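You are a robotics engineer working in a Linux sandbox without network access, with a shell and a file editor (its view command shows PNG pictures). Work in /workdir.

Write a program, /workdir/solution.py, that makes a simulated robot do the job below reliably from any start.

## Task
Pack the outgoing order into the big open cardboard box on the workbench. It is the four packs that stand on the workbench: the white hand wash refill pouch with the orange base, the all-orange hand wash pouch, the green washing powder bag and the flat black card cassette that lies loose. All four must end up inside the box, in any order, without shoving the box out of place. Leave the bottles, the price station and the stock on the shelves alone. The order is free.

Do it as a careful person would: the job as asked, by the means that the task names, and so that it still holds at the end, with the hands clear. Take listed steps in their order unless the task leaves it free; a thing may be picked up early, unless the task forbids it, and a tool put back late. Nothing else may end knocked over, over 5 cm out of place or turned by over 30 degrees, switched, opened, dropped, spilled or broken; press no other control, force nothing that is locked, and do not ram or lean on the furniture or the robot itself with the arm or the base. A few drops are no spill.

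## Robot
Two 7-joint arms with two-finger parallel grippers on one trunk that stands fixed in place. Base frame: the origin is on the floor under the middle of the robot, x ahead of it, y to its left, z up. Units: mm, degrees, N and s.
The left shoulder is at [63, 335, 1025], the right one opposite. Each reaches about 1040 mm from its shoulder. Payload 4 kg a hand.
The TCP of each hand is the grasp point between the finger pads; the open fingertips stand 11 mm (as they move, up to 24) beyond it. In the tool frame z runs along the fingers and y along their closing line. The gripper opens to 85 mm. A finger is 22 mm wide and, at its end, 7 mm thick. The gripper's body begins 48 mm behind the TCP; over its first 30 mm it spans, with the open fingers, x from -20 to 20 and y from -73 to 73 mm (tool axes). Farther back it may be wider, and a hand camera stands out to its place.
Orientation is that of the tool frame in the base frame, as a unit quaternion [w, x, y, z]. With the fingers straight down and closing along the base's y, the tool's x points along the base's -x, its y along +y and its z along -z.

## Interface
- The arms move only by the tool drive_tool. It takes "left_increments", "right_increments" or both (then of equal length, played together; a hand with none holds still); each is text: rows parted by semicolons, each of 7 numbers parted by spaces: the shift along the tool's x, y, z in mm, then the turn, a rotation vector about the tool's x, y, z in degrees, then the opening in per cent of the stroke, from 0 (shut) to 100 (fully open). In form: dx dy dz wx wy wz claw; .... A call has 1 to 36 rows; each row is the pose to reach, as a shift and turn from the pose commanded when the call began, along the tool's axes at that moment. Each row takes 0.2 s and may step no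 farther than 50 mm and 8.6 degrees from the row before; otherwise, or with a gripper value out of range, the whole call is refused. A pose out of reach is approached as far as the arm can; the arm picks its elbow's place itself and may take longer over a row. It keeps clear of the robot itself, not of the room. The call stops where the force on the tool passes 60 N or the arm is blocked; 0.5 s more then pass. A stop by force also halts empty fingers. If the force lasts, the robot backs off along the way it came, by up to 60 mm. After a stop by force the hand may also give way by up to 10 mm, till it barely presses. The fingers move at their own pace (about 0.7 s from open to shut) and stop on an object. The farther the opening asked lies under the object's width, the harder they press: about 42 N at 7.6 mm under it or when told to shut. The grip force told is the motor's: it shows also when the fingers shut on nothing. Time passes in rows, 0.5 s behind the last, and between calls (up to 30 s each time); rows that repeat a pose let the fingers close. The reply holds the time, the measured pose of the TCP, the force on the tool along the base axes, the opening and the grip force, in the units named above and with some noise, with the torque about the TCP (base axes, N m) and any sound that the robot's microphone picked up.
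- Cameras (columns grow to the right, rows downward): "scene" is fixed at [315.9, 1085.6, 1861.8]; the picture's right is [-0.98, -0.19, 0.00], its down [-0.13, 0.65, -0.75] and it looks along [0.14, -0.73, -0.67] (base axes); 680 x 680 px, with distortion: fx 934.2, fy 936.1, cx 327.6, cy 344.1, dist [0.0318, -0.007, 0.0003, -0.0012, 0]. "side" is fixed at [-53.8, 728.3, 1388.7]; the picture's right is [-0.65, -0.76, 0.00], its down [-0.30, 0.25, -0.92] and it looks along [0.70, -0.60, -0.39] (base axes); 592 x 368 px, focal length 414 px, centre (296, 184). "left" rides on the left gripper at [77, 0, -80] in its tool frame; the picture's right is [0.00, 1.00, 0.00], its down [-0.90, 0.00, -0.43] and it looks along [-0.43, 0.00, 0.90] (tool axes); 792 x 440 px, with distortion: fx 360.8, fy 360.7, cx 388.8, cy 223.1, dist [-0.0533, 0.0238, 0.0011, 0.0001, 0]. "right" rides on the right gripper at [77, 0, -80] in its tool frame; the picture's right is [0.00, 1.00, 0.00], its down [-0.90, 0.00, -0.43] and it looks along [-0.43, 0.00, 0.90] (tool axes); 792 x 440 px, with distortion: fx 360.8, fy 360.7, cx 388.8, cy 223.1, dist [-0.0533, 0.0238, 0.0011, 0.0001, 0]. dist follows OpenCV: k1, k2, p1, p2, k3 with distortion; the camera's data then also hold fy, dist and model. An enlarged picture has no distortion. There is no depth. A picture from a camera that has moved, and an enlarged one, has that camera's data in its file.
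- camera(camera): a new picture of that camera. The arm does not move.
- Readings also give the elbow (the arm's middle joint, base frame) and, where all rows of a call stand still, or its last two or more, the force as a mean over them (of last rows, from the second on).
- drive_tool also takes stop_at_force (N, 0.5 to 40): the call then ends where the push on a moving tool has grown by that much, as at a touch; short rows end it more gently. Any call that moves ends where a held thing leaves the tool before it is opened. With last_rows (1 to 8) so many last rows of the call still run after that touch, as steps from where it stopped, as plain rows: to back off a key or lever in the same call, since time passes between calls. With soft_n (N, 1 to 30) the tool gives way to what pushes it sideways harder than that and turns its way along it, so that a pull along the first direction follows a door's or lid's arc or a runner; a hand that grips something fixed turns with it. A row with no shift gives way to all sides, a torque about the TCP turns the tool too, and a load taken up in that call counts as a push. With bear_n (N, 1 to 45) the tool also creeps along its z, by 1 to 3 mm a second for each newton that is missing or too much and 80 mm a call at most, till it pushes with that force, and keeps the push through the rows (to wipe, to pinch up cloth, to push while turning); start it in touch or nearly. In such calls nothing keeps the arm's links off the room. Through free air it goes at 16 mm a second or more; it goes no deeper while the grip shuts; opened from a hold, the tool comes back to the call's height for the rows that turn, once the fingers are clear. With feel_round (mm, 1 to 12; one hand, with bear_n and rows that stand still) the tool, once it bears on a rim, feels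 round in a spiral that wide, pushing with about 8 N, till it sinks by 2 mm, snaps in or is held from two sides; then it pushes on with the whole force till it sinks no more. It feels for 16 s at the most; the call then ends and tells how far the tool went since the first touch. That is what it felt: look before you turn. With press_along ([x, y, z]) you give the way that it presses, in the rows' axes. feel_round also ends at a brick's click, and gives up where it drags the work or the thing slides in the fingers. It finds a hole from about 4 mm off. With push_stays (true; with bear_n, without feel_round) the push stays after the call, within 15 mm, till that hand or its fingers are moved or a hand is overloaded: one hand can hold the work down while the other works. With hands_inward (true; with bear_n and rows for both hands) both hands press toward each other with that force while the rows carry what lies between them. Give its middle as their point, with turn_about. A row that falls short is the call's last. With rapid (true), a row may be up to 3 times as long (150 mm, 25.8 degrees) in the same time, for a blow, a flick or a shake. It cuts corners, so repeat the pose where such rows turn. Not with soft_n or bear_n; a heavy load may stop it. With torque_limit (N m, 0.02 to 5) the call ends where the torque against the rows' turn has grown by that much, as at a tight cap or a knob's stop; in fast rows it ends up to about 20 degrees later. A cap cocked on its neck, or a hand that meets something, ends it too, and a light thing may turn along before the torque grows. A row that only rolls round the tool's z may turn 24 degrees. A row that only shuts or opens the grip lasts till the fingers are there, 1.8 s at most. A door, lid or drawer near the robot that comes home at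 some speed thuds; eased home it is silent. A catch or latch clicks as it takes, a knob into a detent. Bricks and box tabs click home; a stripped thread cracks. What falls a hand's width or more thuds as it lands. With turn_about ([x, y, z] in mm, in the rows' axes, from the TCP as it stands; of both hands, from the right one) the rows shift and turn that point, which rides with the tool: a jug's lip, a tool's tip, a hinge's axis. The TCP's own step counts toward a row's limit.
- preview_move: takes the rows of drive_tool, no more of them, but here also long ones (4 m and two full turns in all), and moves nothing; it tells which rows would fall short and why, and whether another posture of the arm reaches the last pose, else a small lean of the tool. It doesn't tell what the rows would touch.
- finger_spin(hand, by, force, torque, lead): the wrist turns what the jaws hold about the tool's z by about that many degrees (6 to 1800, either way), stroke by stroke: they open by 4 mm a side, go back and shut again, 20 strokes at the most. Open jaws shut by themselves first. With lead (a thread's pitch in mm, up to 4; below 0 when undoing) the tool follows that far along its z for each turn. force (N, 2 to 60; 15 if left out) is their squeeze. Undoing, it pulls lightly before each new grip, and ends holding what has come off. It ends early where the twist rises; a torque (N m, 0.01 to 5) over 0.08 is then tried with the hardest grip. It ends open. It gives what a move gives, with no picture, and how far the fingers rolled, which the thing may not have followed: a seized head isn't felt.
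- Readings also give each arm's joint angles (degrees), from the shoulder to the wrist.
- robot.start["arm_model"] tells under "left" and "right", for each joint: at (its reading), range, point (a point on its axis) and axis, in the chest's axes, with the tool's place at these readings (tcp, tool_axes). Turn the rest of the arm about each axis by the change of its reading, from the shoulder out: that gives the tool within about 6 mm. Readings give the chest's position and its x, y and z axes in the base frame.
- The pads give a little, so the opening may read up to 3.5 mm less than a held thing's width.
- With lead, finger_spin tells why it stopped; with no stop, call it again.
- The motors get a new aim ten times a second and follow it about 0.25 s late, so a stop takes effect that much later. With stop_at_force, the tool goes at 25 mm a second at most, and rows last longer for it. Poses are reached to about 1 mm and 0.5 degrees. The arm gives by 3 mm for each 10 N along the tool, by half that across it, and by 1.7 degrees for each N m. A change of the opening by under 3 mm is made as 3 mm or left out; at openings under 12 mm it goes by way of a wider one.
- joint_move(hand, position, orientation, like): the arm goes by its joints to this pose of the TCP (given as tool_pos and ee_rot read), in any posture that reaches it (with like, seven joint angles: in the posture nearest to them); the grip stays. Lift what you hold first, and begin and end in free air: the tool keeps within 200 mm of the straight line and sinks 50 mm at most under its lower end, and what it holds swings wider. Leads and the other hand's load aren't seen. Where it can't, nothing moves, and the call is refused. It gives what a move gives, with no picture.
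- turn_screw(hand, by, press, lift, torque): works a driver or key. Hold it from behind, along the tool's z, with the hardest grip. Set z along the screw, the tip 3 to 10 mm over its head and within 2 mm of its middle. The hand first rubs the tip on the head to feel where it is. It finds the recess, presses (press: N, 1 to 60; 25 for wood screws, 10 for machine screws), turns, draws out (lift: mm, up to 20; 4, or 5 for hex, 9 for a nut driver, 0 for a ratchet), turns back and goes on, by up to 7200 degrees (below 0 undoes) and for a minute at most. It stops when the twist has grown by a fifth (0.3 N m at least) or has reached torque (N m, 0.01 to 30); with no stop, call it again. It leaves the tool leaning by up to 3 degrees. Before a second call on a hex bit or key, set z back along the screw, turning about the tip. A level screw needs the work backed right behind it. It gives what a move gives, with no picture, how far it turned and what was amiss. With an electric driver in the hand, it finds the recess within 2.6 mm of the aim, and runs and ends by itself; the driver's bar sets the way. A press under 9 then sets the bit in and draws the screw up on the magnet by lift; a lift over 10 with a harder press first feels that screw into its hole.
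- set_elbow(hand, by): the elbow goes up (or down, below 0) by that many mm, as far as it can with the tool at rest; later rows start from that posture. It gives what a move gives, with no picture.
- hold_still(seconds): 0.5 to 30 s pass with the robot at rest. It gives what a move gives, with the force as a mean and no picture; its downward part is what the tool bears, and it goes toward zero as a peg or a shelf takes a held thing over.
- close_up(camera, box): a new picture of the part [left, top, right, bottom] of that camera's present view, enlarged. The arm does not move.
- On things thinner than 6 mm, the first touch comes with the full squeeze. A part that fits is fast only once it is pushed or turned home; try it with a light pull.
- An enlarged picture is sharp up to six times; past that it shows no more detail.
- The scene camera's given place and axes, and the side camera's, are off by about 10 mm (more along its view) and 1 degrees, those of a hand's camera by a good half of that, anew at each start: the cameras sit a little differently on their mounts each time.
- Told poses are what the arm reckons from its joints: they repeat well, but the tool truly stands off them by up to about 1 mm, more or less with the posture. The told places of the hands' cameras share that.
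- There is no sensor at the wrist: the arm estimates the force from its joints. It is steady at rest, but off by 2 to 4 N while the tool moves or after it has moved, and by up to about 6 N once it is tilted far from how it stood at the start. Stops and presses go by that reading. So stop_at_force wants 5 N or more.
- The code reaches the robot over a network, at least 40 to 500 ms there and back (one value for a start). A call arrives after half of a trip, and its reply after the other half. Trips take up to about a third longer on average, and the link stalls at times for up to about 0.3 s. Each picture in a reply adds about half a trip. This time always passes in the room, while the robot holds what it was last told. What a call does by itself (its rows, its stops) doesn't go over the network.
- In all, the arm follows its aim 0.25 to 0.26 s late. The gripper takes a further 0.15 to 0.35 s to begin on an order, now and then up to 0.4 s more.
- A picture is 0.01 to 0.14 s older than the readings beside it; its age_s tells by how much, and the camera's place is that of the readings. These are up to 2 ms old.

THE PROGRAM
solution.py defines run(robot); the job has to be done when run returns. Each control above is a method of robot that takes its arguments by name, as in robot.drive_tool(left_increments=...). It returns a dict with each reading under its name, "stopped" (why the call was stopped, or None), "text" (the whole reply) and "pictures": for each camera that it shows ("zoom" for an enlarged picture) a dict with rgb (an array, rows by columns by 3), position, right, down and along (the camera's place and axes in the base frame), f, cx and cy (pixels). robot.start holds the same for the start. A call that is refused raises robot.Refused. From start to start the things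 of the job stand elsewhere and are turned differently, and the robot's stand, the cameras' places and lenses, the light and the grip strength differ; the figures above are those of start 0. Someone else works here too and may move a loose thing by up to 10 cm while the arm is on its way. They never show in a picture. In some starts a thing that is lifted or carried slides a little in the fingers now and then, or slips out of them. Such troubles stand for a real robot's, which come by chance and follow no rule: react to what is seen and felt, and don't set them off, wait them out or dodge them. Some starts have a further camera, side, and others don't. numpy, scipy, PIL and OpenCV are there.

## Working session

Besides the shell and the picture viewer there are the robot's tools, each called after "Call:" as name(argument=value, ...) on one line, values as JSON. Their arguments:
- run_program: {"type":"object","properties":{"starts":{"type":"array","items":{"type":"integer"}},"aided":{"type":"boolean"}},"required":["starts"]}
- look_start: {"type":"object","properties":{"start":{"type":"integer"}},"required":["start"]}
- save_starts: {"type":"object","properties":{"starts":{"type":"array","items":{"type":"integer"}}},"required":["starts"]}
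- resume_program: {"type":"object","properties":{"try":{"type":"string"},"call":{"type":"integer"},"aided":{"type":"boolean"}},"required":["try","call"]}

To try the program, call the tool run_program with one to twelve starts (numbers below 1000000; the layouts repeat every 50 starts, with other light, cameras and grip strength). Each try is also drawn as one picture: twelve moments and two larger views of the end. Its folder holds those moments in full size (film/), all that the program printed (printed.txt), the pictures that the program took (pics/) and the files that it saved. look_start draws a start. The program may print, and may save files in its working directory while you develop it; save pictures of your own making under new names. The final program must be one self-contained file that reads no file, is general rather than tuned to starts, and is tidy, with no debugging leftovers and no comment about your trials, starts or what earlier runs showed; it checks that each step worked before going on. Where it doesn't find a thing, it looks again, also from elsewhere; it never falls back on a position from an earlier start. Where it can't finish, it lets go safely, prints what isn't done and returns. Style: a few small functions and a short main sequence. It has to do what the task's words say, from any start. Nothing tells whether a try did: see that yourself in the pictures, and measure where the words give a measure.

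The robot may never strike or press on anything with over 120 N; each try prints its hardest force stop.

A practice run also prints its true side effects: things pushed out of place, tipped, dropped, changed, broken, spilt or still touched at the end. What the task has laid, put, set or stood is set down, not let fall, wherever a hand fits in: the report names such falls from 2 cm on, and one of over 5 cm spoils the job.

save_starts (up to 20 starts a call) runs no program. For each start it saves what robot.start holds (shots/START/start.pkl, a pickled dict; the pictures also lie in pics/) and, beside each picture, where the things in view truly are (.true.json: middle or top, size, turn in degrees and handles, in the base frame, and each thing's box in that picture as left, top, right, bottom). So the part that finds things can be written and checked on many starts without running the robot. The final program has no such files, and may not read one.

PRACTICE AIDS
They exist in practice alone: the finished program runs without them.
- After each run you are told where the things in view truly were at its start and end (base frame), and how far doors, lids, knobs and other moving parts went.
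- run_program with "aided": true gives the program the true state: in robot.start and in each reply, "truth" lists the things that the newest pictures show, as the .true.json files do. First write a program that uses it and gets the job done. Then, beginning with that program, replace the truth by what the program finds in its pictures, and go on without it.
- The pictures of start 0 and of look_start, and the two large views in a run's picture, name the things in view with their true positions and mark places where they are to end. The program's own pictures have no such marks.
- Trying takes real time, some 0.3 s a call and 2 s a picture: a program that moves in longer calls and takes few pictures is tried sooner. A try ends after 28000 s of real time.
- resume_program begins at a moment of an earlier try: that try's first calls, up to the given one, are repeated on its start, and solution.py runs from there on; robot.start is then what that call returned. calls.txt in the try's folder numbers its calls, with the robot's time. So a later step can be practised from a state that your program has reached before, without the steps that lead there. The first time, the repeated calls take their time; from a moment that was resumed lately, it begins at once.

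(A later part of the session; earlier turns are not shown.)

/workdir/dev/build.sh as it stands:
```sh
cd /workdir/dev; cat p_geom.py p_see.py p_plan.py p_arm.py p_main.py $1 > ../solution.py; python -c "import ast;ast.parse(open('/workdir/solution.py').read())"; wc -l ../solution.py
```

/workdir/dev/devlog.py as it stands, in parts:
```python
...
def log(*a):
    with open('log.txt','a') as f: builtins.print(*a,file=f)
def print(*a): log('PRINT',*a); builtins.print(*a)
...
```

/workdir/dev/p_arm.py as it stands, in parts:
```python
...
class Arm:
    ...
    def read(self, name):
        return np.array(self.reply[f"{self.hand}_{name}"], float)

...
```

Call:
run_program(starts=[542,544,545,547,549,550,551], aided=true)

```text
start 542: the program ran to its end; ended at 348 s after 140 calls; force stops 0; side effects: none; picture: runs/114_start542/film.png
truly, at the start (base frame, mm): card cassette middle [715.0, 586.0, 775.0], turned -10.0 degrees; open cardboard box middle [673.0, 139.0, 880.0], turned 15.0 degrees; sandal hand wash pouch middle [488.0, -315.0, 872.0], turned -30.0 degrees; washing powder bag middle [813.0, 443.0, 870.0], turned -84.0 degrees; hand wash refill pouch middle [687.0, -225.0, 872.0], turned -82.0 degrees
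truly, at the end (base frame, mm): card cassette middle [598.0, 74.0, 781.0], turned -23.0 degrees; open cardboard box middle [673.0, 139.0, 880.0], turned 15.0 degrees; sandal hand wash pouch middle [632.0, 227.0, 877.0]; washing powder bag middle [767.0, 199.0, 875.0]; hand wash refill pouch middle [741.0, 108.0, 877.0]
truly, parts that move: price station power key slides from 0 (shut) to 2 (open) mm: -0 at the start, -0 to -0 on the way, -0 at the end; price station lid turns from 0 (shut) to 92 (open) degrees: -0 at the start, -0 to -0 on the way, -0 at the end; left workbench drawer slides from 0 (shut) to 475 (open) mm: 0 at the start, 0 to 0 on the way, 0 at the end; middle workbench drawer slides from 0 (shut) to 475 (open) mm: 0 at the start, 0 to 0 on the way, 0 at the end; price station print key slides from 0 (shut) to 2 (open) mm: -0 at the start, -0 to -0 on the way, -0 at the end; right workbench drawer slides from 0 (shut) to 475 (open) mm: 0 at the start, 0 to 0 on the way, 0 at the end

start 544: the program ran to its end; ended at 400 s after 161 calls; force stops 0; side effects: none; picture: runs/114_start544/film.png
truly, at the start (base frame, mm): card cassette middle [445.0, 294.0, 775.0], turned -75.0 degrees; open cardboard box middle [553.0, -71.0, 880.0], turned 14.0 degrees; sandal hand wash pouch middle [500.0, -562.0, 872.0], turned 43.0 degrees; washing powder bag middle [655.0, 262.0, 870.0], turned -62.0 degrees; hand wash refill pouch middle [674.0, -409.0, 872.0], turned -54.0 degrees
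truly, at the end (base frame, mm): card cassette middle [629.0, -32.0, 781.0], turned -32.0 degrees; open cardboard box middle [553.0, -71.0, 880.0], turned 14.0 degrees; sandal hand wash pouch middle [468.0, -162.0, 877.0]; washing powder bag middle [436.0, -43.0, 875.0]; hand wash refill pouch middle [581.0, -137.0, 877.0]
truly, parts that move: price station power key slides from 0 (shut) to 2 (open) mm: -0 at the start, -0 to -0 on the way, -0 at the end; left workbench drawer slides from 0 (shut) to 475 (open) mm: 0 at the start, 0 to 0 on the way, 0 at the end; middle workbench drawer slides from 0 (shut) to 475 (open) mm: 0 at the start, 0 to 0 on the way, 0 at the end; price station lid turns from 0 (shut) to 92 (open) degrees: -0 at the start, -0 to -0 on the way, -0 at the end; price station print key slides from 0 (shut) to 2 (open) mm: -0 at the start, -0 to -0 on the way, -0 at the end; right workbench drawer slides from 0 (shut) to 475 (open) mm: 0 at the start, 0 to 0 on the way, 0 at the end

start 545: the program ran to its end; ended at 350 s after 145 calls; force stops 0; side effects: none; picture: runs/114_start545/film.png
truly, at the start (base frame, mm): card cassette middle [587.0, 372.0, 775.0], turned -128.0 degrees; open cardboard box middle [701.0, -45.0, 880.0], turned 12.0 degrees; sandal hand wash pouch middle [493.0, -635.0, 872.0], turned 59.0 degrees; washing powder bag middle [826.0, 313.0, 870.0], turned 103.0 degrees; hand wash refill pouch middle [790.0, -402.0, 872.0], turned -99.0 degrees
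truly, at the end (base frame, mm): card cassette middle [796.0, -64.0, 781.0], turned 148.0 degrees; open cardboard box middle [701.0, -45.0, 880.0], turned 12.0 degrees; sandal hand wash pouch middle [694.0, 30.0, 878.0]; washing powder bag middle [617.0, -98.0, 875.0]; hand wash refill pouch middle [579.0, 21.0, 877.0]
truly, parts that move: price station power key slides from 0 (shut) to 2 (open) mm: -0 at the start, -0 to -0 on the way, -0 at the end; price station lid turns from 0 (shut) to 92 (open) degrees: -0 at the start, -0 to -0 on the way, -0 at the end; price station print key slides from 0 (shut) to 2 (open) mm: -0 at the start, -0 to -0 on the way, -0 at the end; right workbench drawer slides from 0 (shut) to 475 (open) mm: 0 at the start, 0 to 0 on the way, 0 at the end

start 547: the program ran to its end; ended at 356 s after 142 calls; force stops 0; side effects: none; picture: runs/114_start547/film.png
truly, at the start (base frame, mm): card cassette middle [393.0, 435.0, 775.0], turned -72.0 degrees; open cardboard box middle [638.0, 58.0, 880.0], turned -33.0 degrees; sandal hand wash pouch middle [421.0, -508.0, 872.0], turned 0.0 degrees; washing powder bag middle [707.0, 429.0, 870.0], turned -141.0 degrees; hand wash refill pouch middle [475.0, -329.0, 872.0], turned -51.0 degrees
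truly, at the end (base frame, mm): card cassette middle [558.0, 68.0, 781.0], turned -56.0 degrees; open cardboard box middle [638.0, 58.0, 880.0], turned -33.0 degrees; sandal hand wash pouch middle [663.0, 143.0, 877.0]; washing powder bag middle [738.0, 14.0, 875.0]; hand wash refill pouch middle [641.0, -32.0, 877.0]
truly, parts that move: price station power key slides from 0 (shut) to 2 (open) mm: -0 at the start, -0 to -0 on the way, -0 at the end; price station lid turns from 0 (shut) to 92 (open) degrees: -0 at the start, -0 to -0 on the way, -0 at the end; price station print key slides from 0 (shut) to 2 (open) mm: -0 at the start, -0 to -0 on the way, -0 at the end

start 549: the program ran to its end; ended at 853 s after 295 calls; force stops 0; side effects: none; picture: runs/114_start549/film.png
truly, at the start (base frame, mm): card cassette middle [523.0, 151.0, 775.0], turned -113.0 degrees; open cardboard box middle [825.0, 72.0, 880.0], turned -90.0 degrees; sandal hand wash pouch middle [619.0, -370.0, 872.0], turned 156.0 degrees; washing powder bag middle [745.0, 374.0, 870.0], turned -144.0 degrees; hand wash refill pouch middle [818.0, -448.0, 872.0], turned 174.0 degrees
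truly, at the end (base frame, mm): card cassette middle [870.0, 45.0, 781.0], turned 145.0 degrees; open cardboard box middle [825.0, 72.0, 880.0], turned -90.0 degrees; sandal hand wash pouch middle [768.0, -38.0, 878.0]; washing powder bag middle [864.0, 204.0, 875.0]; hand wash refill pouch middle [755.0, 94.0, 877.0]
truly, parts that move: price station power key slides from 0 (shut) to 2 (open) mm: -0 at the start, -0 to -0 on the way, -0 at the end; price station lid turns from 0 (shut) to 92 (open) degrees: -0 at the start, -0 to -0 on the way, -0 at the end; price station print key slides from 0 (shut) to 2 (open) mm: -0 at the start, -0 to -0 on the way, -0 at the end

start 550: the program ran to its end; ended at 352 s after 141 calls; force stops 0; side effects: none; picture: runs/114_start550/film.png
truly, at the start (base frame, mm): card cassette middle [554.0, 319.0, 775.0], turned -165.0 degrees; open cardboard box middle [716.0, 21.0, 880.0], turned 78.0 degrees; sandal hand wash pouch middle [514.0, -435.0, 872.0], turned -136.0 degrees; washing powder bag middle [611.0, 484.0, 870.0], turned 58.0 degrees; hand wash refill pouch middle [768.0, -329.0, 872.0], turned -101.0 degrees
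truly, at the end (base frame, mm): card cassette middle [734.0, -77.0, 781.0], turned 144.0 degrees; open cardboard box middle [716.0, 21.0, 880.0], turned 78.0 degrees; sandal hand wash pouch middle [629.0, -2.0, 877.0]; washing powder bag middle [666.0, 117.0, 875.0]; hand wash refill pouch middle [763.0, 45.0, 877.0]
truly, parts that move: price station power key slides from 0 (shut) to 2 (open) mm: -0 at the start, -0 to -0 on the way, -0 at the end; left workbench drawer slides from 0 (shut) to 475 (open) mm: 0 at the start, 0 to 0 on the way, 0 at the end; middle workbench drawer slides from 0 (shut) to 475 (open) mm: 0 at the start, 0 to 0 on the way, 0 at the end; price station lid turns from 0 (shut) to 92 (open) degrees: -0 at the start, -0 to -0 on the way, -0 at the end; price station print key slides from 0 (shut) to 2 (open) mm: -0 at the start, -0 to -0 on the way, -0 at the end; right workbench drawer slides from 0 (shut) to 475 (open) mm: 0 at the start, 0 to 0 on the way, 0 at the end

start 551: the program ran to its end; ended at 345 s after 141 calls; force stops 0; side effects: none; picture: runs/114_start551/film.png
truly, at the start (base frame, mm): card cassette middle [690.0, 471.0, 775.0], turned -26.0 degrees; open cardboard box middle [589.0, -45.0, 880.0], turned 9.0 degrees; sandal hand wash pouch middle [534.0, -511.0, 872.0], turned -104.0 degrees; washing powder bag middle [600.0, 228.0, 870.0], turned -170.0 degrees; hand wash refill pouch middle [780.0, -440.0, 872.0], turned -4.0 degrees
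truly, at the end (base frame, mm): card cassette middle [679.0, -3.0, 781.0], turned -50.0 degrees; open cardboard box middle [590.0, -45.0, 880.0], turned 9.0 degrees; sandal hand wash pouch middle [469.0, -102.0, 877.0]; washing powder bag middle [509.0, 10.0, 875.0]; hand wash refill pouch middle [618.0, -96.0, 877.0]
truly, parts that move: price station power key slides from 0 (shut) to 2 (open) mm: -0 at the start, -0 to -0 on the way, -0 at the end; price station lid turns from 0 (shut) to 92 (open) degrees: -0 at the start, -0 to -0 on the way, -0 at the end; price station print key slides from 0 (shut) to 2 (open) mm: -0 at the start, -0 to -0 on the way, -0 at the end
```

```bash
cd /workdir/dev; python sm.py 114; mkdir -p bak9; cp p_*.py bak9/
```

```text
114_start542 T C1.8 c1.7 c1.3 ✓ W0.9 w0.8 ✓ O1.3 o0.7!v22[-7.0, -2.0, -1.0] ✓ P5.1/4s G1.4 g1.3 ✓ sw22 
114_start544 T C1.8 c1.8 c0.1!v12[-89.0, 35.0, -1.0] TAKE cassette✗ C1.8 TAKE cassette✗ C1.8 c1.8 c1.3 ✓ W0.9 w0.6!v23[-7.0, -2.0, -4.0] ✓ O1.3 o0.8 ✓ G1.3 g1.2 ✓ sw8 
114_start545 T S:orange0.41[2.0, 1.0, -3.0] C1.8 c1.8 c1.3 ✓ W0.9 w0.8 ✓ O1.2 o0.9 ✓ G1.3 g1.4 ✓ sw27 w:0.4/6,0.4/6,0.4/7,0.3/1,0.3/1,0.3/7,0.3/7 o:0.4/39
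114_start547 T S:orange0.45[1.0, -1.0, -0.0] C1.8 c1.8 c1.6 ✓ W1.0 w0.7 ✓ O1.1 o0.7 ✓ G1.4 g1.2 ✓ sw21 
114_start549 T P5.4/20s C1.8 c1.8 c1.5 STOP@carryt=90(slip) CARRY cassette✗ T P4.9/20s C1.8 c1.7 c1.6 STOP@carryt=196(slip) CARRY cassette✗ T P7.6/33s C1.8 c1.7 c1.6 STOP@carryt=302(slip) CARRY cassette✗ T P6.3/25s C1.8 c1.7 c1.5 STOP@carryt=406(slip) CARRY cassette✗ T P7.0/31s C1.8 c1.7 c0.2!v60[38.0, 59.0, 4.0] TAKE cassette✗ P6.8/29s C1.8 TAKE cassette✗ P5.9/23s C1.8 c1.7 c1.6 ✓ P6.1/16s W0.8 w0.8 ✓ P5.9/10s O1.4 o0.8!v76[-7.0, 1.0, -2.0] ✓ P5.7/4s G1.3 g1.1 ✓ sw31 w:0.4/4,0.4/3,0.3/3,0.3/3
114_start550 T C1.8 c1.5 c1.2 ✓ W0.9 w0.8 ✓ O1.1 o0.8 ✓ G1.4 g1.2 ✓ sw14 o:0.3/7,0.3/7
114_start551 T C1.7 c1.8 c1.1 ✓ W0.8 w0.6 ✓ O1.2 o1.1 ✓ G1.3 g1.0 ✓ box1.0[-3.0, 7.0, 0.0] sw35 
```

Call:
run_program(starts=[552,553,554,555,556,557,559], aided=true)

```text
start 552: the program ran to its end; ended at 359 s after 141 calls; force stops 0; side effects: none; picture: runs/115_start552/film.png
truly, at the start (base frame, mm): card cassette middle [599.0, 353.0, 775.0], turned -78.0 degrees; open cardboard box middle [764.0, 55.0, 880.0], turned 12.0 degrees; sandal hand wash pouch middle [770.0, -408.0, 872.0], turned -76.0 degrees; washing powder bag middle [802.0, 382.0, 870.0], turned -2.0 degrees; hand wash refill pouch middle [591.0, -489.0, 872.0], turned -149.0 degrees
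truly, at the end (base frame, mm): card cassette middle [871.0, 13.0, 781.0], turned -9.0 degrees; open cardboard box middle [764.0, 55.0, 880.0], turned 12.0 degrees; sandal hand wash pouch middle [805.0, 112.0, 877.0]; washing powder bag middle [713.0, 6.0, 875.0]; hand wash refill pouch middle [663.0, 106.0, 877.0]
truly, parts that move: price station power key slides from 0 (shut) to 2 (open) mm: -0 at the start, -0 to -0 on the way, -0 at the end; price station lid turns from 0 (shut) to 92 (open) degrees: -0 at the start, -0 to -0 on the way, -0 at the end; price station print key slides from 0 (shut) to 2 (open) mm: -0 at the start, -0 to -0 on the way, -0 at the end

start 553: the program ran to its end; ended at 405 s after 160 calls; force stops 0; side effects: none; picture: runs/115_start553/film.png
truly, at the start (base frame, mm): card cassette middle [435.0, 428.0, 775.0], turned 97.0 degrees; open cardboard box middle [506.0, 86.0, 880.0], turned 80.0 degrees; sandal hand wash pouch middle [418.0, -382.0, 872.0], turned -173.0 degrees; washing powder bag middle [626.0, 483.0, 870.0], turned 80.0 degrees; hand wash refill pouch middle [724.0, -340.0, 872.0], turned 143.0 degrees
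truly, at the end (base frame, mm): card cassette middle [586.0, 166.0, 781.0], turned -119.0 degrees; open cardboard box middle [506.0, 86.0, 880.0], turned 80.0 degrees; sandal hand wash pouch middle [440.0, 17.0, 877.0]; washing powder bag middle [456.0, 173.0, 875.0]; hand wash refill pouch middle [545.0, -21.0, 877.0]
truly, parts that move: price station power key slides from 0 (shut) to 2 (open) mm: -0 at the start, -0 to -0 on the way, -0 at the end; price station lid turns from 0 (shut) to 92 (open) degrees: -0 at the start, -0 to -0 on the way, -0 at the end; price station print key slides from 0 (shut) to 2 (open) mm: -0 at the start, -0 to -0 on the way, -0 at the end

start 554: the program ran to its end; ended at 421 s after 174 calls; force stops 0; side effects: none; picture: runs/115_start554/film.png
truly, at the start (base frame, mm): card cassette middle [522.0, 434.0, 775.0], turned 174.0 degrees; open cardboard box middle [580.0, 140.0, 880.0], turned 179.0 degrees; sandal hand wash pouch middle [449.0, -298.0, 872.0], turned -117.0 degrees; washing powder bag middle [721.0, 436.0, 870.0], turned 180.0 degrees; hand wash refill pouch middle [522.0, -492.0, 872.0], turned -79.0 degrees
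truly, at the end (base frame, mm): card cassette middle [678.0, 124.0, 781.0], turned 124.0 degrees; open cardboard box middle [580.0, 140.0, 880.0], turned 179.0 degrees; sandal hand wash pouch middle [478.0, 73.0, 878.0]; washing powder bag middle [552.0, 184.0, 875.0]; hand wash refill pouch middle [591.0, 53.0, 877.0]
truly, parts that move: price station power key slides from 0 (shut) to 2 (open) mm: -0 at the start, -0 to -0 on the way, -0 at the end; left workbench drawer slides from 0 (shut) to 475 (open) mm: 0 at the start, 0 to 0 on the way, 0 at the end; price station lid turns from 0 (shut) to 92 (open) degrees: -0 at the start, -0 to -0 on the way, -0 at the end; price station print key slides from 0 (shut) to 2 (open) mm: -0 at the start, -0 to -0 on the way, -0 at the end; right workbench drawer slides from 0 (shut) to 475 (open) mm: 0 at the start, 0 to 0 on the way, 0 at the end

start 555: the program ran to its end; ended at 346 s after 142 calls; force stops 0; side effects: none; picture: runs/115_start555/film.png
truly, at the start (base frame, mm): card cassette middle [446.0, 403.0, 775.0], turned 53.0 degrees; open cardboard box middle [810.0, 41.0, 880.0], turned 145.0 degrees; sandal hand wash pouch middle [481.0, -309.0, 872.0], turned 143.0 degrees; washing powder bag middle [620.0, 498.0, 870.0], turned 95.0 degrees; hand wash refill pouch middle [751.0, -395.0, 872.0], turned 75.0 degrees
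truly, at the end (base frame, mm): card cassette middle [896.0, 39.0, 781.0], turned -15.0 degrees; open cardboard box middle [810.0, 41.0, 880.0], turned 145.0 degrees; sandal hand wash pouch middle [701.0, 54.0, 878.0]; washing powder bag middle [765.0, 170.0, 872.0]; hand wash refill pouch middle [792.0, -11.0, 877.0]
truly, parts that move: price station power key slides from 0 (shut) to 2 (open) mm: -0 at the start, -0 to -0 on the way, -0 at the end; price station lid turns from 0 (shut) to 92 (open) degrees: -0 at the start, -0 to -0 on the way, -0 at the end; price station print key slides from 0 (shut) to 2 (open) mm: -0 at the start, -0 to -0 on the way, -0 at the end

start 556: the program ran to its end; ended at 362 s after 145 calls; force stops 0; side effects: none; picture: runs/115_start556/film.png
truly, at the start (base frame, mm): card cassette middle [456.0, 290.0, 775.0], turned -36.0 degrees; open cardboard box middle [785.0, 60.0, 880.0], turned -114.0 degrees; sandal hand wash pouch middle [426.0, -189.0, 872.0], turned 136.0 degrees; washing powder bag middle [669.0, 506.0, 870.0], turned 159.0 degrees; hand wash refill pouch middle [731.0, -352.0, 872.0], turned 57.0 degrees
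truly, at the end (base frame, mm): card cassette middle [795.0, -25.0, 781.0], turned -7.0 degrees; open cardboard box middle [785.0, 60.0, 880.0], turned -114.0 degrees; sandal hand wash pouch middle [674.0, -23.0, 877.0]; washing powder bag middle [794.0, 174.0, 875.0]; hand wash refill pouch middle [810.0, 62.0, 877.0]
truly, parts that move: price station power key slides from 0 (shut) to 2 (open) mm: -0 at the start, -0 to -0 on the way, -0 at the end; price station lid turns from 0 (shut) to 92 (open) degrees: -0 at the start, -0 to -0 on the way, -0 at the end; price station print key slides from 0 (shut) to 2 (open) mm: -0 at the start, -0 to -0 on the way, -0 at the end

start 557: the program ran to its end; ended at 390 s after 140 calls; force stops 0; side effects: none; picture: runs/115_start557/film.png
truly, at the start (base frame, mm): card cassette middle [458.0, 424.0, 775.0], turned -32.0 degrees; open cardboard box middle [692.0, 102.0, 880.0], turned 35.0 degrees; sandal hand wash pouch middle [434.0, -295.0, 872.0], turned 19.0 degrees; washing powder bag middle [742.0, 537.0, 870.0], turned 176.0 degrees; hand wash refill pouch middle [727.0, -307.0, 872.0], turned 87.0 degrees
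truly, at the end (base frame, mm): card cassette middle [793.0, 138.0, 781.0], turned -32.0 degrees; open cardboard box middle [692.0, 102.0, 880.0], turned 35.0 degrees; sandal hand wash pouch middle [555.0, 66.0, 877.0]; washing powder bag middle [656.0, 153.0, 875.0]; hand wash refill pouch middle [652.0, 3.0, 877.0]
truly, parts that move: price station power key slides from 0 (shut) to 2 (open) mm: -0 at the start, -0 to -0 on the way, -0 at the end; price station lid turns from 0 (shut) to 92 (open) degrees: -0 at the start, -0 to -0 on the way, -0 at the end; price station print key slides from 0 (shut) to 2 (open) mm: -0 at the start, -0 to -0 on the way, -0 at the end

start 559: the program ran to its end; ended at 449 s after 151 calls; force stops 0; side effects: none; picture: runs/115_start559/film.png
truly, at the start (base frame, mm): card cassette middle [444.0, 230.0, 775.0], turned 91.0 degrees; open cardboard box middle [841.0, 26.0, 880.0], turned -163.0 degrees; sandal hand wash pouch middle [549.0, -535.0, 872.0], turned 150.0 degrees; washing powder bag middle [733.0, 340.0, 870.0], turned 170.0 degrees; hand wash refill pouch middle [693.0, -318.0, 872.0], turned -70.0 degrees
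truly, at the end (base frame, mm): card cassette middle [905.0, 9.0, 781.0], turned 163.0 degrees; open cardboard box middle [841.0, 26.0, 880.0], turned -163.0 degrees; sandal hand wash pouch middle [808.0, 76.0, 878.0]; washing powder bag middle [772.0, -49.0, 875.0]; hand wash refill pouch middle [711.0, 48.0, 877.0]
truly, parts that move: price station power key slides from 0 (shut) to 2 (open) mm: -0 at the start, -0 to -0 on the way, -0 at the end; price station lid turns from 0 (shut) to 92 (open) degrees: -0 at the start, -0 to -0 on the way, -0 at the end; price station print key slides from 0 (shut) to 2 (open) mm: -0 at the start, -0 to -0 on the way, -0 at the end
```

```bash
cd /workdir/dev; python sm.py 115; cat > t_slip2.py <<'E'
import re,glob
n=0; seen=set()
for d in sorted(glob.glob('/workdir/runs/*_start*')):
    try: L=open(d+'/log.txt').read().split('\n')
    except: continue
    n+=1; out=[]
    for k,l in enumerate(L):
        if l.startswith('CARRY') and l.endswith('False'):
            name=l.split()[1]
            x=[y for y in L[max(0,k-3):k] if 'uvz' in y]
            if not x: continue
            m=re.search(r'\w+ t=\d+ \w \[([^\]]*)\]',x[-1]); u=re.search(r'uvz=\[([^\]]*)\]',x[-1])
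            if not m: continue
            z=float(m[1].split()[2]); uv=u[1].split()
            out.append(f"{name[0]} z{z:.0f} d({uv[0]},{uv[1]}) ->{z+float(uv[2]):.0f}")
    if out: print(d.split('/')[-1],' | '.join(out))
print(n)
E
python t_slip2.py
```

```text
115_start552 T C1.8 c1.8 c1.5 ✓ O1.3 o0.9 ✓ W0.8 w0.6 ✓ G1.2 g1.0 ✓ sw23 
115_start553 T C1.8 c1.8 c0.1!v12[-65.0, -59.0, 1.0] TAKE cassette✗ C1.8 TAKE cassette✗ C1.8 c1.8 c1.4 ✓ W0.9 w0.7!v23[11.0, 2.0, -2.0] ✓ O1.1 o0.6 ✓ G1.3 g0.9!v33[-6.0, -2.0, -1.0] ✓ sw27 
115_start554 T C1.8 c1.4 c1.1 STOP@carryt=83(slip) CARRY cassette✗ T C1.8 c1.3 c1.1 ✓ W0.9 w0.7!v29[-7.0, -3.0, -1.0] ✓ O1.3 o0.8 ✓ G1.3 g1.0 ✓ sw19 
115_start555 T C1.8 c1.7 c1.3 ✓ W0.8 w0.5!v17[11.0, -1.0, -4.0] ✓ O1.3 o1.2 ✓ G1.2 g0.8 ✓ sw24 g:0.7/42,0.5/29
115_start556 T P4.8/17s C1.8 c1.7 c1.2 ✓ P4.1/5s W0.8 w0.7!v17[9.0, -5.0, -4.0] ✓ O1.2 o0.7 ✓ G1.3 g0.9 ✓ sw25 o:0.2/4,0.2/6,0.3/21,0.3/24,0.4/34,0.3/25
115_start557 T C1.9 c1.7 c1.1 ✓ W0.9 w0.8 ✓ O1.2 o0.8 ✓ G1.2 g1.1 ✓ sw18 
115_start559 T P7.9/34s C1.7 c1.8 c1.2 ✓ P6.9/23s W0.8 w0.7!v17[-9.0, -6.0, 2.0] ✓ P6.7/15s O1.4 o1.0!v24[-7.0, 0.0, -2.0] ✓ P8.3/8s G1.3 g1.2 ✓ sw33 w:0.2/4,0.2/4,0.2/9,0.2/9,0.2/14,0.2/14,0.2/8,0.2/8,0.3/15,0.3/15
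047_start22 c z865 d(40,3) ->775
053_start25 c z903 d(7,-7) ->775
053_start32 c z928 d(-3,-1) ->775
053_start34 g z1168 d(6,5) ->872
054_start32 c z894 d(0,-7) ->775 | c z908 d(-3,3) ->775
058_start30 c z1058 d(19,34) ->775
061_start72 c z907 d(0,2) ->775
061_start74 c z929 d(8,-4) ->775
061_start88 w z1052 d(24,5) ->871
066_start113 c z882 d(-4,2) ->775
067_start118 c z887 d(14,1) ->775
069_start127 c z914 d(-2,8) ->775 | w z1051 d(10,-6) ->871
083_start188 c z952 d(16,-20) ->775
085_start218 c z881 d(39,-3) ->775
107_start430 c z949 d(-45,15) ->775 | c z923 d(17,2) ->775
107_start438 o z1080 d(44,13) ->871
108_start438 w z1072 d(9,3) ->871
111_start519 c z1056 d(-34,18) ->775 | c z940 d(3,1) ->775 | c z908 d(2,-2) ->776 | c z880 d(7,1) ->775 | c z922 d(0,2) ->775
112_start535 o z1076 d(-3,7) ->872
114_start549 c z934 d(3,4) ->774 | c z867 d(0,-2) ->775 | c z887 d(-14,0) ->775 | c z916 d(-6,6) ->775
115_start554 c z881 d(13,-4) ->775
285
```

```bash
cd /workdir/dev; sh build.sh; cd ..; grep -nE "open\(|pickle|truth|log\(|import " solution.py; python -m pyflakes solution.py 2>/dev/null; awk 'length>120' solution.py | wc -l; grep -n "#" solution.py | cut -c1-170; md5sum solution.py
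```

```text
932 ../solution.py
10:from dataclasses import dataclass, replace
11:from functools import cached_property, partial
13:import cv2
14:import numpy as np
15:from scipy.optimize import least_squares
16:from scipy.spatial.transform import Rotation
263:        r, g, b = cv2.split(np.log(cv2.GaussianBlur(np.float32(self.rgb), (0, 0), 1) + 6))
0
18:BENCH, FLOOR, RIM, CLEAR = 760.0, 765.0, 1000.0, 1085.0  # heights: bench top, box floor, box rim, free travel
21:                   (500, 450, 1320, 10, 38, 0)])  # the left hand's outlooks over the bench; the last is its home
22:SEEN, UNEXPECTED = .3, .12  # the least match that counts, and how much more it takes at a surprising spot in the box
28:DEPTH = 47  # how far under its top seam a pouch is pinched
29:SPREAD = np.array([50, 16, 15, 30, 40, 10, 45, 35, 25, 15, 15, 12, 35, 15])  # search width for each figure of a plan
30:EASE = np.array([300, 1e9, 150, 100, 120, 60, 1e9, 1e9, 250, 150, 150, 100, 250, 60])  # how freely each may grow
42:    sure: float  # the match that two close views must reach
43:    leeway: float = 0  # room kept on either side of its base, which hangs askew and tips if a wall crowds it
67:# ---------------------------------------------------------------- geometry
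131:# ---------------------------------------------------------------- bodies
241:# ---------------------------------------------------------------- seeing
438:# ---------------------------------------------------------------- planning
601:# ---------------------------------------------------------------- moving
696:# ---------------------------------------------------------------- the job
ecfd01477f62fad65ddfa68c6ae62c09  solution.py
```

Call:
run_program(starts=[660,661,662,663,664,665,666])

```text
start 660: the program ran to its end; ended at 357 s after 142 calls; force stops 0; side effects: none; picture: runs/116_start660/film.png
truly, at the start (base frame, mm): card cassette middle [548.0, 404.0, 775.0], turned 56.0 degrees; open cardboard box middle [637.0, -49.0, 880.0], turned 47.0 degrees; sandal hand wash pouch middle [519.0, -548.0, 872.0], turned 54.0 degrees; washing powder bag middle [849.0, 420.0, 870.0], turned -89.0 degrees; hand wash refill pouch middle [820.0, -414.0, 872.0], turned 104.0 degrees
truly, at the end (base frame, mm): card cassette middle [745.0, -22.0, 781.0], turned 23.0 degrees; open cardboard box middle [637.0, -49.0, 880.0], turned 47.0 degrees; sandal hand wash pouch middle [530.0, -76.0, 878.0]; washing powder bag middle [626.0, 68.0, 875.0]; hand wash refill pouch middle [653.0, -132.0, 877.0]
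truly, parts that move: left workbench drawer slides from 0 (shut) to 475 (open) mm: 0 at the start, 0 to 0 on the way, 0 at the end; middle workbench drawer slides from 0 (shut) to 475 (open) mm: 0 at the start, 0 to 0 on the way, 0 at the end; price station power key slides from 0 (shut) to 2 (open) mm: -0 at the start, -0 to -0 on the way, -0 at the end; price station lid turns from 0 (shut) to 92 (open) degrees: -0 at the start, -0 to -0 on the way, -0 at the end; price station print key slides from 0 (shut) to 2 (open) mm: -0 at the start, -0 to -0 on the way, -0 at the end; right workbench drawer slides from 0 (shut) to 475 (open) mm: 0 at the start, 0 to 0 on the way, 0 at the end

start 661: the program ran to its end; ended at 422 s after 160 calls; force stops 0; side effects: none; picture: runs/116_start661/film.png
truly, at the start (base frame, mm): card cassette middle [495.0, 254.0, 775.0], turned -106.0 degrees; open cardboard box middle [790.0, -15.0, 880.0], turned -11.0 degrees; sandal hand wash pouch middle [563.0, -397.0, 872.0], turned 159.0 degrees; washing powder bag middle [712.0, 387.0, 870.0], turned 76.0 degrees; hand wash refill pouch middle [782.0, -390.0, 872.0], turned -116.0 degrees
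truly, at the end (base frame, mm): card cassette middle [865.0, -3.0, 781.0], turned -20.0 degrees; open cardboard box middle [791.0, -15.0, 880.0], turned -11.0 degrees; sandal hand wash pouch middle [748.0, -77.0, 878.0]; washing powder bag middle [707.0, 58.0, 875.0]; hand wash refill pouch middle [644.0, -45.0, 878.0]
truly, parts that move: price station power key slides from 0 (shut) to 2 (open) mm: -0 at the start, -0 to -0 on the way, -0 at the end; price station lid turns from 0 (shut) to 92 (open) degrees: -0 at the start, -0 to -0 on the way, -0 at the end; price station print key slides from 0 (shut) to 2 (open) mm: -0 at the start, -0 to -0 on the way, -0 at the end

start 662: the program ran to its end; ended at 396 s after 140 calls; force stops 0; side effects: none; picture: runs/116_start662/film.png
truly, at the start (base frame, mm): card cassette middle [518.0, 485.0, 775.0], turned -58.0 degrees; open cardboard box middle [616.0, 9.0, 880.0], turned -90.0 degrees; sandal hand wash pouch middle [539.0, -466.0, 872.0], turned 65.0 degrees; washing powder bag middle [672.0, 420.0, 870.0], turned -93.0 degrees; hand wash refill pouch middle [762.0, -338.0, 872.0], turned -85.0 degrees
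truly, at the end (base frame, mm): card cassette middle [669.0, 48.0, 781.0], turned 59.0 degrees; open cardboard box middle [616.0, 9.0, 880.0], turned -90.0 degrees; sandal hand wash pouch middle [554.0, -61.0, 878.0]; washing powder bag middle [581.0, 112.0, 875.0]; hand wash refill pouch middle [680.0, -91.0, 877.0]
truly, parts that move: price station power key slides from 0 (shut) to 2 (open) mm: -0 at the start, -0 to -0 on the way, -0 at the end; price station lid turns from 0 (shut) to 92 (open) degrees: -0 at the start, -0 to -0 on the way, -0 at the end; left workbench drawer slides from 0 (shut) to 475 (open) mm: 0 at the start, 0 to 0 on the way, 0 at the end; middle workbench drawer slides from 0 (shut) to 475 (open) mm: 0 at the start, 0 to 0 on the way, 0 at the end; price station print key slides from 0 (shut) to 2 (open) mm: -0 at the start, -0 to -0 on the way, -0 at the end; right workbench drawer slides from 0 (shut) to 475 (open) mm: 0 at the start, 0 to 0 on the way, 0 at the end

start 663: the program ran to its end; ended at 359 s after 142 calls; force stops 0; side effects: none; picture: runs/116_start663/film.png
truly, at the start (base frame, mm): card cassette middle [485.0, 456.0, 775.0], turned 177.0 degrees; open cardboard box middle [587.0, 94.0, 880.0], turned 22.0 degrees; sandal hand wash pouch middle [629.0, -208.0, 872.0], turned -173.0 degrees; washing powder bag middle [668.0, 438.0, 870.0], turned -124.0 degrees; hand wash refill pouch middle [509.0, -402.0, 872.0], turned 120.0 degrees
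truly, at the end (base frame, mm): card cassette middle [666.0, 155.0, 781.0], turned 144.0 degrees; open cardboard box middle [587.0, 94.0, 880.0], turned 22.0 degrees; sandal hand wash pouch middle [627.0, 46.0, 878.0]; washing powder bag middle [456.0, 141.0, 875.0]; hand wash refill pouch middle [479.0, 22.0, 877.0]
truly, parts that move: price station power key slides from 0 (shut) to 2 (open) mm: -0 at the start, -0 to -0 on the way, -0 at the end; left workbench drawer slides from 0 (shut) to 475 (open) mm: 0 at the start, 0 to 0 on the way, 0 at the end; right workbench drawer slides from 0 (shut) to 475 (open) mm: 0 at the start, 0 to 0 on the way, 0 at the end; price station lid turns from 0 (shut) to 92 (open) degrees: -0 at the start, -0 to -0 on the way, -0 at the end; price station print key slides from 0 (shut) to 2 (open) mm: -0 at the start, -0 to -0 on the way, -0 at the end

start 664: the program ran to its end; ended at 348 s after 140 calls; force stops 0; side effects: none; picture: runs/116_start664/film.png
truly, at the start (base frame, mm): card cassette middle [412.0, 218.0, 775.0], turned 90.0 degrees; open cardboard box middle [724.0, 135.0, 880.0], turned -85.0 degrees; sandal hand wash pouch middle [445.0, -346.0, 872.0], turned 44.0 degrees; washing powder bag middle [818.0, 470.0, 870.0], turned -93.0 degrees; hand wash refill pouch middle [619.0, -245.0, 872.0], turned 24.0 degrees
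truly, at the end (base frame, mm): card cassette middle [654.0, 230.0, 781.0], turned 120.0 degrees; open cardboard box middle [724.0, 135.0, 880.0], turned -85.0 degrees; sandal hand wash pouch middle [810.0, 35.0, 878.0]; washing powder bag middle [791.0, 202.0, 875.0]; hand wash refill pouch middle [690.0, 40.0, 877.0]
truly, parts that move: price station power key slides from 0 (shut) to 2 (open) mm: -0 at the start, -0 to -0 on the way, -0 at the end; price station lid turns from 0 (shut) to 92 (open) degrees: -0 at the start, -0 to -0 on the way, -0 at the end; left workbench drawer slides from 0 (shut) to 475 (open) mm: 0 at the start, 0 to 0 on the way, 0 at the end; middle workbench drawer slides from 0 (shut) to 475 (open) mm: 0 at the start, 0 to 0 on the way, 0 at the end; price station print key slides from 0 (shut) to 2 (open) mm: -0 at the start, -0 to -0 on the way, -0 at the end

start 665: the program ran to its end; ended at 433 s after 148 calls; force stops 0; side effects: none; picture: runs/116_start665/film.png
truly, at the start (base frame, mm): card cassette middle [495.0, 476.0, 775.0], turned -98.0 degrees; open cardboard box middle [888.0, 71.0, 880.0], turned -87.0 degrees; sandal hand wash pouch middle [519.0, -214.0, 872.0], turned -121.0 degrees; washing powder bag middle [814.0, 363.0, 870.0], turned -157.0 degrees; hand wash refill pouch middle [728.0, -349.0, 872.0], turned 94.0 degrees
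truly, at the end (base frame, mm): card cassette middle [938.0, 82.0, 781.0], turned -25.0 degrees; open cardboard box middle [874.0, 74.0, 880.0], turned -86.0 degrees; sandal hand wash pouch middle [811.0, 13.0, 877.0]; washing powder bag middle [821.0, 199.0, 875.0]; hand wash refill pouch middle [841.0, -49.0, 877.0]
truly, parts that move: price station power key slides from 0 (shut) to 2 (open) mm: -0 at the start, -0 to -0 on the way, -0 at the end; left workbench drawer slides from 0 (shut) to 475 (open) mm: 0 at the start, 0 to 0 on the way, 0 at the end; middle workbench drawer slides from 0 (shut) to 475 (open) mm: 0 at the start, 0 to 0 on the way, 0 at the end; price station lid turns from 0 (shut) to 92 (open) degrees: -0 at the start, -0 to -0 on the way, -0 at the end; price station print key slides from 0 (shut) to 2 (open) mm: -0 at the start, -0 to -0 on the way, -0 at the end; right workbench drawer slides from 0 (shut) to 475 (open) mm: 0 at the start, 0 to 0 on the way, 0 at the end

start 666: the program ran to its end; ended at 503 s after 174 calls; force stops 0; side effects: none; picture: runs/116_start666/film.png
truly, at the start (base frame, mm): card cassette middle [456.0, 467.0, 775.0], turned 102.0 degrees; open cardboard box middle [702.0, 57.0, 880.0], turned 40.0 degrees; sandal hand wash pouch middle [544.0, -368.0, 872.0], turned -108.0 degrees; washing powder bag middle [671.0, 458.0, 870.0], turned 61.0 degrees; hand wash refill pouch middle [720.0, -342.0, 872.0], turned 160.0 degrees
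truly, at the end (base frame, mm): card cassette middle [782.0, 44.0, 781.0], turned -161.0 degrees; open cardboard box middle [702.0, 57.0, 880.0], turned 40.0 degrees; sandal hand wash pouch middle [603.0, 54.0, 878.0]; washing powder bag middle [739.0, 151.0, 875.0]; hand wash refill pouch middle [665.0, -35.0, 877.0]
truly, parts that move: price station power key slides from 0 (shut) to 2 (open) mm: -0 at the start, -0 to -0 on the way, -0 at the end; price station lid turns from 0 (shut) to 92 (open) degrees: -0 at the start, -0 to -0 on the way, -0 at the end; price station print key slides from 0 (shut) to 2 (open) mm: -0 at the start, -0 to -0 on the way, -0 at the end
```

Call:
run_program(starts=[667,668,669,670,671,672,673])

```text
start 667: the program ran to its end; ended at 658 s after 234 calls; force stops 0; side effects: none; picture: runs/117_start667/film.png
truly, at the start (base frame, mm): card cassette middle [528.0, 446.0, 775.0], turned -17.0 degrees; open cardboard box middle [630.0, 43.0, 880.0], turned 164.0 degrees; sandal hand wash pouch middle [546.0, -514.0, 872.0], turned -175.0 degrees; washing powder bag middle [872.0, 393.0, 870.0], turned 124.0 degrees; hand wash refill pouch middle [771.0, -278.0, 872.0], turned 142.0 degrees
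truly, at the end (base frame, mm): card cassette middle [701.0, 85.0, 781.0], turned 7.0 degrees; open cardboard box middle [630.0, 43.0, 880.0], turned 164.0 degrees; sandal hand wash pouch middle [610.0, 73.0, 875.0]; washing powder bag middle [715.0, -36.0, 875.0]; hand wash refill pouch middle [540.0, 44.0, 877.0]
truly, parts that move: price station power key slides from 0 (shut) to 2 (open) mm: -0 at the start, -0 to -0 on the way, -0 at the end; price station lid turns from 0 (shut) to 92 (open) degrees: -0 at the start, -0 to -0 on the way, -0 at the end; price station print key slides from 0 (shut) to 2 (open) mm: -0 at the start, -0 to -0 on the way, -0 at the end
The white pack was set down in the box, but could not be made out there.

start 668: the program ran to its end; ended at 371 s after 142 calls; force stops 0; side effects: none; picture: runs/117_start668/film.png
truly, at the start (base frame, mm): card cassette middle [586.0, 405.0, 775.0], turned 87.0 degrees; open cardboard box middle [852.0, 48.0, 880.0], turned 145.0 degrees; sandal hand wash pouch middle [488.0, -154.0, 872.0], turned -94.0 degrees; washing powder bag middle [804.0, 363.0, 870.0], turned -5.0 degrees; hand wash refill pouch middle [672.0, -381.0, 872.0], turned -10.0 degrees
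truly, at the end (base frame, mm): card cassette middle [942.0, 52.0, 781.0], turned -20.0 degrees; open cardboard box middle [852.0, 48.0, 880.0], turned 145.0 degrees; sandal hand wash pouch middle [795.0, -12.0, 877.0]; washing powder bag middle [785.0, 141.0, 875.0]; hand wash refill pouch middle [715.0, 59.0, 877.0]
truly, parts that move: price station power key slides from 0 (shut) to 2 (open) mm: -0 at the start, -0 to -0 on the way, -0 at the end; price station lid turns from 0 (shut) to 92 (open) degrees: -0 at the start, -0 to -0 on the way, -0 at the end; price station print key slides from 0 (shut) to 2 (open) mm: -0 at the start, -0 to -0 on the way, -0 at the end

start 669: the program ran to its end; ended at 353 s after 141 calls; force stops 0; side effects: none; picture: runs/117_start669/film.png
truly, at the start (base frame, mm): card cassette middle [474.0, 541.0, 775.0], turned -29.0 degrees; open cardboard box middle [600.0, 23.0, 880.0], turned -117.0 degrees; sandal hand wash pouch middle [483.0, -433.0, 872.0], turned 97.0 degrees; washing powder bag middle [809.0, 429.0, 870.0], turned 171.0 degrees; hand wash refill pouch middle [676.0, -381.0, 872.0], turned 128.0 degrees
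truly, at the end (base frame, mm): card cassette middle [706.0, 83.0, 781.0], turned 33.0 degrees; open cardboard box middle [600.0, 23.0, 880.0], turned -117.0 degrees; sandal hand wash pouch middle [505.0, -25.0, 877.0]; washing powder bag middle [564.0, 96.0, 875.0]; hand wash refill pouch middle [608.0, -86.0, 877.0]
truly, parts that move: price station power key slides from 0 (shut) to 2 (open) mm: -0 at the start, -0 to -0 on the way, -0 at the end; price station lid turns from 0 (shut) to 92 (open) degrees: -0 at the start, -0 to -0 on the way, -0 at the end; left workbench drawer slides from 0 (shut) to 475 (open) mm: 0 at the start, 0 to 0 on the way, 0 at the end; middle workbench drawer slides from 0 (shut) to 475 (open) mm: 0 at the start, 0 to 0 on the way, 0 at the end; price station print key slides from 0 (shut) to 2 (open) mm: -0 at the start, -0 to -0 on the way, -0 at the end

start 670: the program ran to its end; ended at 614 s after 238 calls; force stops 0; side effects: none; picture: runs/117_start670/film.png
truly, at the start (base frame, mm): card cassette middle [786.0, 282.0, 775.0], turned 179.0 degrees; open cardboard box middle [653.0, -109.0, 880.0], turned 81.0 degrees; sandal hand wash pouch middle [763.0, -459.0, 872.0], turned 77.0 degrees; washing powder bag middle [735.0, 421.0, 870.0], turned 160.0 degrees; hand wash refill pouch middle [583.0, -519.0, 872.0], turned 0.0 degrees
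truly, at the end (base frame, mm): card cassette middle [723.0, -33.0, 781.0], turned 175.0 degrees; open cardboard box middle [653.0, -109.0, 880.0], turned 81.0 degrees; sandal hand wash pouch middle [691.0, -222.0, 877.0]; washing powder bag middle [596.0, -103.0, 875.0]; hand wash refill pouch middle [587.0, 32.0, 877.0]
truly, parts that move: price station power key slides from 0 (shut) to 2 (open) mm: -0 at the start, -0 to -0 on the way, -0 at the end; price station lid turns from 0 (shut) to 92 (open) degrees: -0 at the start, -0 to -0 on the way, -0 at the end; price station print key slides from 0 (shut) to 2 (open) mm: -0 at the start, -0 to -0 on the way, -0 at the end

start 671: the program ran to its end; ended at 374 s after 143 calls; force stops 0; side effects: none; picture: runs/117_start671/film.png
truly, at the start (base frame, mm): card cassette middle [611.0, 439.0, 775.0], turned -172.0 degrees; open cardboard box middle [588.0, -89.0, 880.0], turned -69.0 degrees; sandal hand wash pouch middle [563.0, -567.0, 872.0], turned -26.0 degrees; washing powder bag middle [759.0, 318.0, 870.0], turned -161.0 degrees; hand wash refill pouch middle [751.0, -479.0, 872.0], turned -89.0 degrees
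truly, at the end (base frame, mm): card cassette middle [631.0, -16.0, 781.0], turned 135.0 degrees; open cardboard box middle [588.0, -89.0, 880.0], turned -69.0 degrees; sandal hand wash pouch middle [582.0, -174.0, 878.0]; washing powder bag middle [507.0, -26.0, 875.0]; hand wash refill pouch middle [692.0, -153.0, 877.0]
truly, parts that move: price station power key slides from 0 (shut) to 2 (open) mm: -0 at the start, -0 to -0 on the way, -0 at the end; price station lid turns from 0 (shut) to 92 (open) degrees: -0 at the start, -0 to -0 on the way, -0 at the end; price station print key slides from 0 (shut) to 2 (open) mm: -0 at the start, -0 to -0 on the way, -0 at the end

start 672: the program ran to its end; ended at 478 s after 176 calls; force stops 0; side effects: none; picture: runs/117_start672/film.png
truly, at the start (base frame, mm): card cassette middle [556.0, 370.0, 775.0], turned 96.0 degrees; open cardboard box middle [863.0, 28.0, 880.0], turned 29.0 degrees; sandal hand wash pouch middle [561.0, -553.0, 872.0], turned 69.0 degrees; washing powder bag middle [698.0, 508.0, 870.0], turned -37.0 degrees; hand wash refill pouch middle [707.0, -329.0, 872.0], turned 124.0 degrees
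truly, at the end (base frame, mm): card cassette middle [907.0, 14.0, 781.0], turned 170.0 degrees; open cardboard box middle [856.0, 33.0, 880.0], turned 28.0 degrees; sandal hand wash pouch middle [800.0, -93.0, 878.0]; washing powder bag middle [737.0, 33.0, 875.0]; hand wash refill pouch middle [823.0, 120.0, 877.0]
truly, parts that move: price station power key slides from 0 (shut) to 2 (open) mm: -0 at the start, -0 to -0 on the way, -0 at the end; left workbench drawer slides from 0 (shut) to 475 (open) mm: 0 at the start, 0 to 0 on the way, 0 at the end; price station lid turns from 0 (shut) to 92 (open) degrees: -0 at the start, -0 to -0 on the way, -0 at the end; middle workbench drawer slides from 0 (shut) to 475 (open) mm: 0 at the start, 0 to 0 on the way, 0 at the end; price station print key slides from 0 (shut) to 2 (open) mm: -0 at the start, -0 to -0 on the way, -0 at the end

start 673: the program ran to its end; ended at 702 s after 278 calls; force stops 0; side effects: none; picture: runs/117_start673/film.png
truly, at the start (base frame, mm): card cassette middle [553.0, 405.0, 775.0], turned 54.0 degrees; open cardboard box middle [582.0, 11.0, 880.0], turned -102.0 degrees; sandal hand wash pouch middle [498.0, -567.0, 872.0], turned -122.0 degrees; washing powder bag middle [823.0, 412.0, 870.0], turned -85.0 degrees; hand wash refill pouch middle [693.0, -346.0, 872.0], turned -167.0 degrees
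truly, at the end (base frame, mm): card cassette middle [674.0, 89.0, 781.0], turned 56.0 degrees; open cardboard box middle [582.0, 11.0, 880.0], turned -102.0 degrees; sandal hand wash pouch middle [508.0, -69.0, 877.0]; washing powder bag middle [533.0, 64.0, 875.0]; hand wash refill pouch middle [615.0, -87.0, 877.0]
truly, parts that move: price station power key slides from 0 (shut) to 2 (open) mm: -0 at the start, -0 to -0 on the way, -0 at the end; left workbench drawer slides from 0 (shut) to 475 (open) mm: 0 at the start, 0 to 0 on the way, 0 at the end; middle workbench drawer slides from 0 (shut) to 475 (open) mm: 0 at the start, 0 to 0 on the way, 0 at the end; price station lid turns from 0 (shut) to 92 (open) degrees: -0 at the start, -0 to -0 on the way, -0 at the end; price station print key slides from 0 (shut) to 2 (open) mm: -0 at the start, -0 to -0 on the way, -0 at the end; right workbench drawer slides from 0 (shut) to 475 (open) mm: 0 at the start, 0 to 0 on the way, 0 at the end
```

```bash
cd /workdir/runs; ls 117_start667; head -c 900 117_start667/calls.txt; echo; for d in 116_* 117_*; do echo "$d slips: $(grep -ci 'held thing' $d/calls.txt) printed: $(cat $d/printed.txt 2>/dev/null | tr '\n' ' ')"; done
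python - <<'E'
import numpy as np
R={660:((637,-49,47),(745,-22),(530,-76),(626,68),(653,-132)),661:((791,-15,-11),(865,-3),(748,-77),(707,58),(644,-45)),662:((616,9,-90),(669,48),(554,-61),(581,112),(680,-91)),663:((587,94,22),(666,155),(627,46),(456,141),(479,22)),664:((724,135,-85),(654,230),(810,35),(791,202),(690,40)),665:((874,74,-86),(938,82),(811,13),(821,199),(841,-49)),666:((702,57,40),(782,44),(603,54),(739,151),(665,-35)),
667:((630,43,164),(701,85),(610,73),(715,-36),(540,44)),668:((852,48,145),(942,52),(795,-12),(785,141),(715,59)),669:((600,23,-117),(706,83),(505,-25),(564,96),(608,-86)),670:((653,-109,81),(723,-33),(691,-222),(596,-103),(587,32)),671:((588,-89,-69),(631,-16),(582,-174),(507,-26),(692,-153)),672:((856,33,28),(907,14),(800,-93),(737,33),(823,120)),673:((582,11,-102),(674,89),(508,-69),(533,64),(615,-87))}
for s,(b,*P) in R.items():
    d=np.array(P)-b[:2]; c,n=np.cos(np.radians(b[2])),np.sin(np.radians(b[2])); u,v=d@[c,n],d@[-n,c]
    print(s,'middle to nearest wall',np.minimum(181-abs(u),135.5-abs(v)).round())
E
```

```text
calls.txt
film
film.png
pics
printed.txt
solution.py
1 3.7 s joint_move
2 4.1 s camera
3 9.8 s joint_move
4 10.2 s camera
5 13.0 s joint_move
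6 13.3 s camera
7 16.4 s joint_move
8 16.7 s camera
9 17.9 s joint_move
10 21.5 s joint_move
11 21.8 s camera
12 27.6 s joint_move
13 27.9 s camera
14 30.6 s joint_move
15 31.0 s camera
16 33.9 s joint_move
17 34.3 s camera
18 65.5 s joint_move
19 67.4 s joint_move
20 67.8 s camera
21 69.8 s joint_move
22 70.1 s camera
23 74.8 s joint_move
24 84.0 s drive_tool
25 85.4 s drive_tool
26 85.7 s camera
27 89.4 s drive_tool
28 89.7 s camera
29 92.3 s drive_tool
30 94.2 s drive_tool
31 97.4 s drive_tool
32 102.4 s drive_tool
33 112.4 s drive_tool
34 115.4 s drive_tool
35 117.0 s drive_tool
36 118.5 s drive_tool
37 121.3 s drive_tool
38 122.3 s drive_tool
39 123.8 s drive_tool
40 124.8 s drive_tool
41 127.9 s joint_move
42 128.2 s camera
43 130.3 s joint_move
44 130.7 s camera
45 136.2 s joint_move
46 139.5 
116_start660 slips: 0 printed: 
116_start661 slips: 0 printed: 
116_start662 slips: 0 printed: 
116_start663 slips: 0 printed: 
116_start664 slips: 0 printed: 
116_start665 slips: 0 printed: 
116_start666 slips: 0 printed: 
117_start667 slips: 0 printed: The white pack was set down in the box, but could not be made out there. 
117_start668 slips: 0 printed: 
117_start669 slips: 0 printed: 
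117_start670 slips: 0 printed: 
117_start671 slips: 0 printed: 
117_start672 slips: 0 printed: 
117_start673 slips: 0 printed: 
660 middle to nearest wall [75. 76. 48. 67.]
661 middle to nearest wall [110.  66.  80.  42.]
662 middle to nearest wall [82. 74. 78. 72.]
663 middle to nearest wall [85. 76. 43. 54.]
664 middle to nearest wall [74. 59. 63. 89.]
665 middle to nearest wall [71. 68. 53. 61.]
666 middle to nearest wall [74. 74. 87. 89.]
667 middle to nearest wall [ 76. 112.  78.  94.]
668 middle to nearest wall [81. 54. 73. 62.]
669 middle to nearest wall [68. 73. 70. 79.]
670 middle to nearest wall [78. 75. 78. 48.]
671 middle to nearest wall [69. 99. 82. 61.]
672 middle to nearest wall [95. 51. 76. 43.]
673 middle to nearest wall [62. 80. 77. 83.]
```

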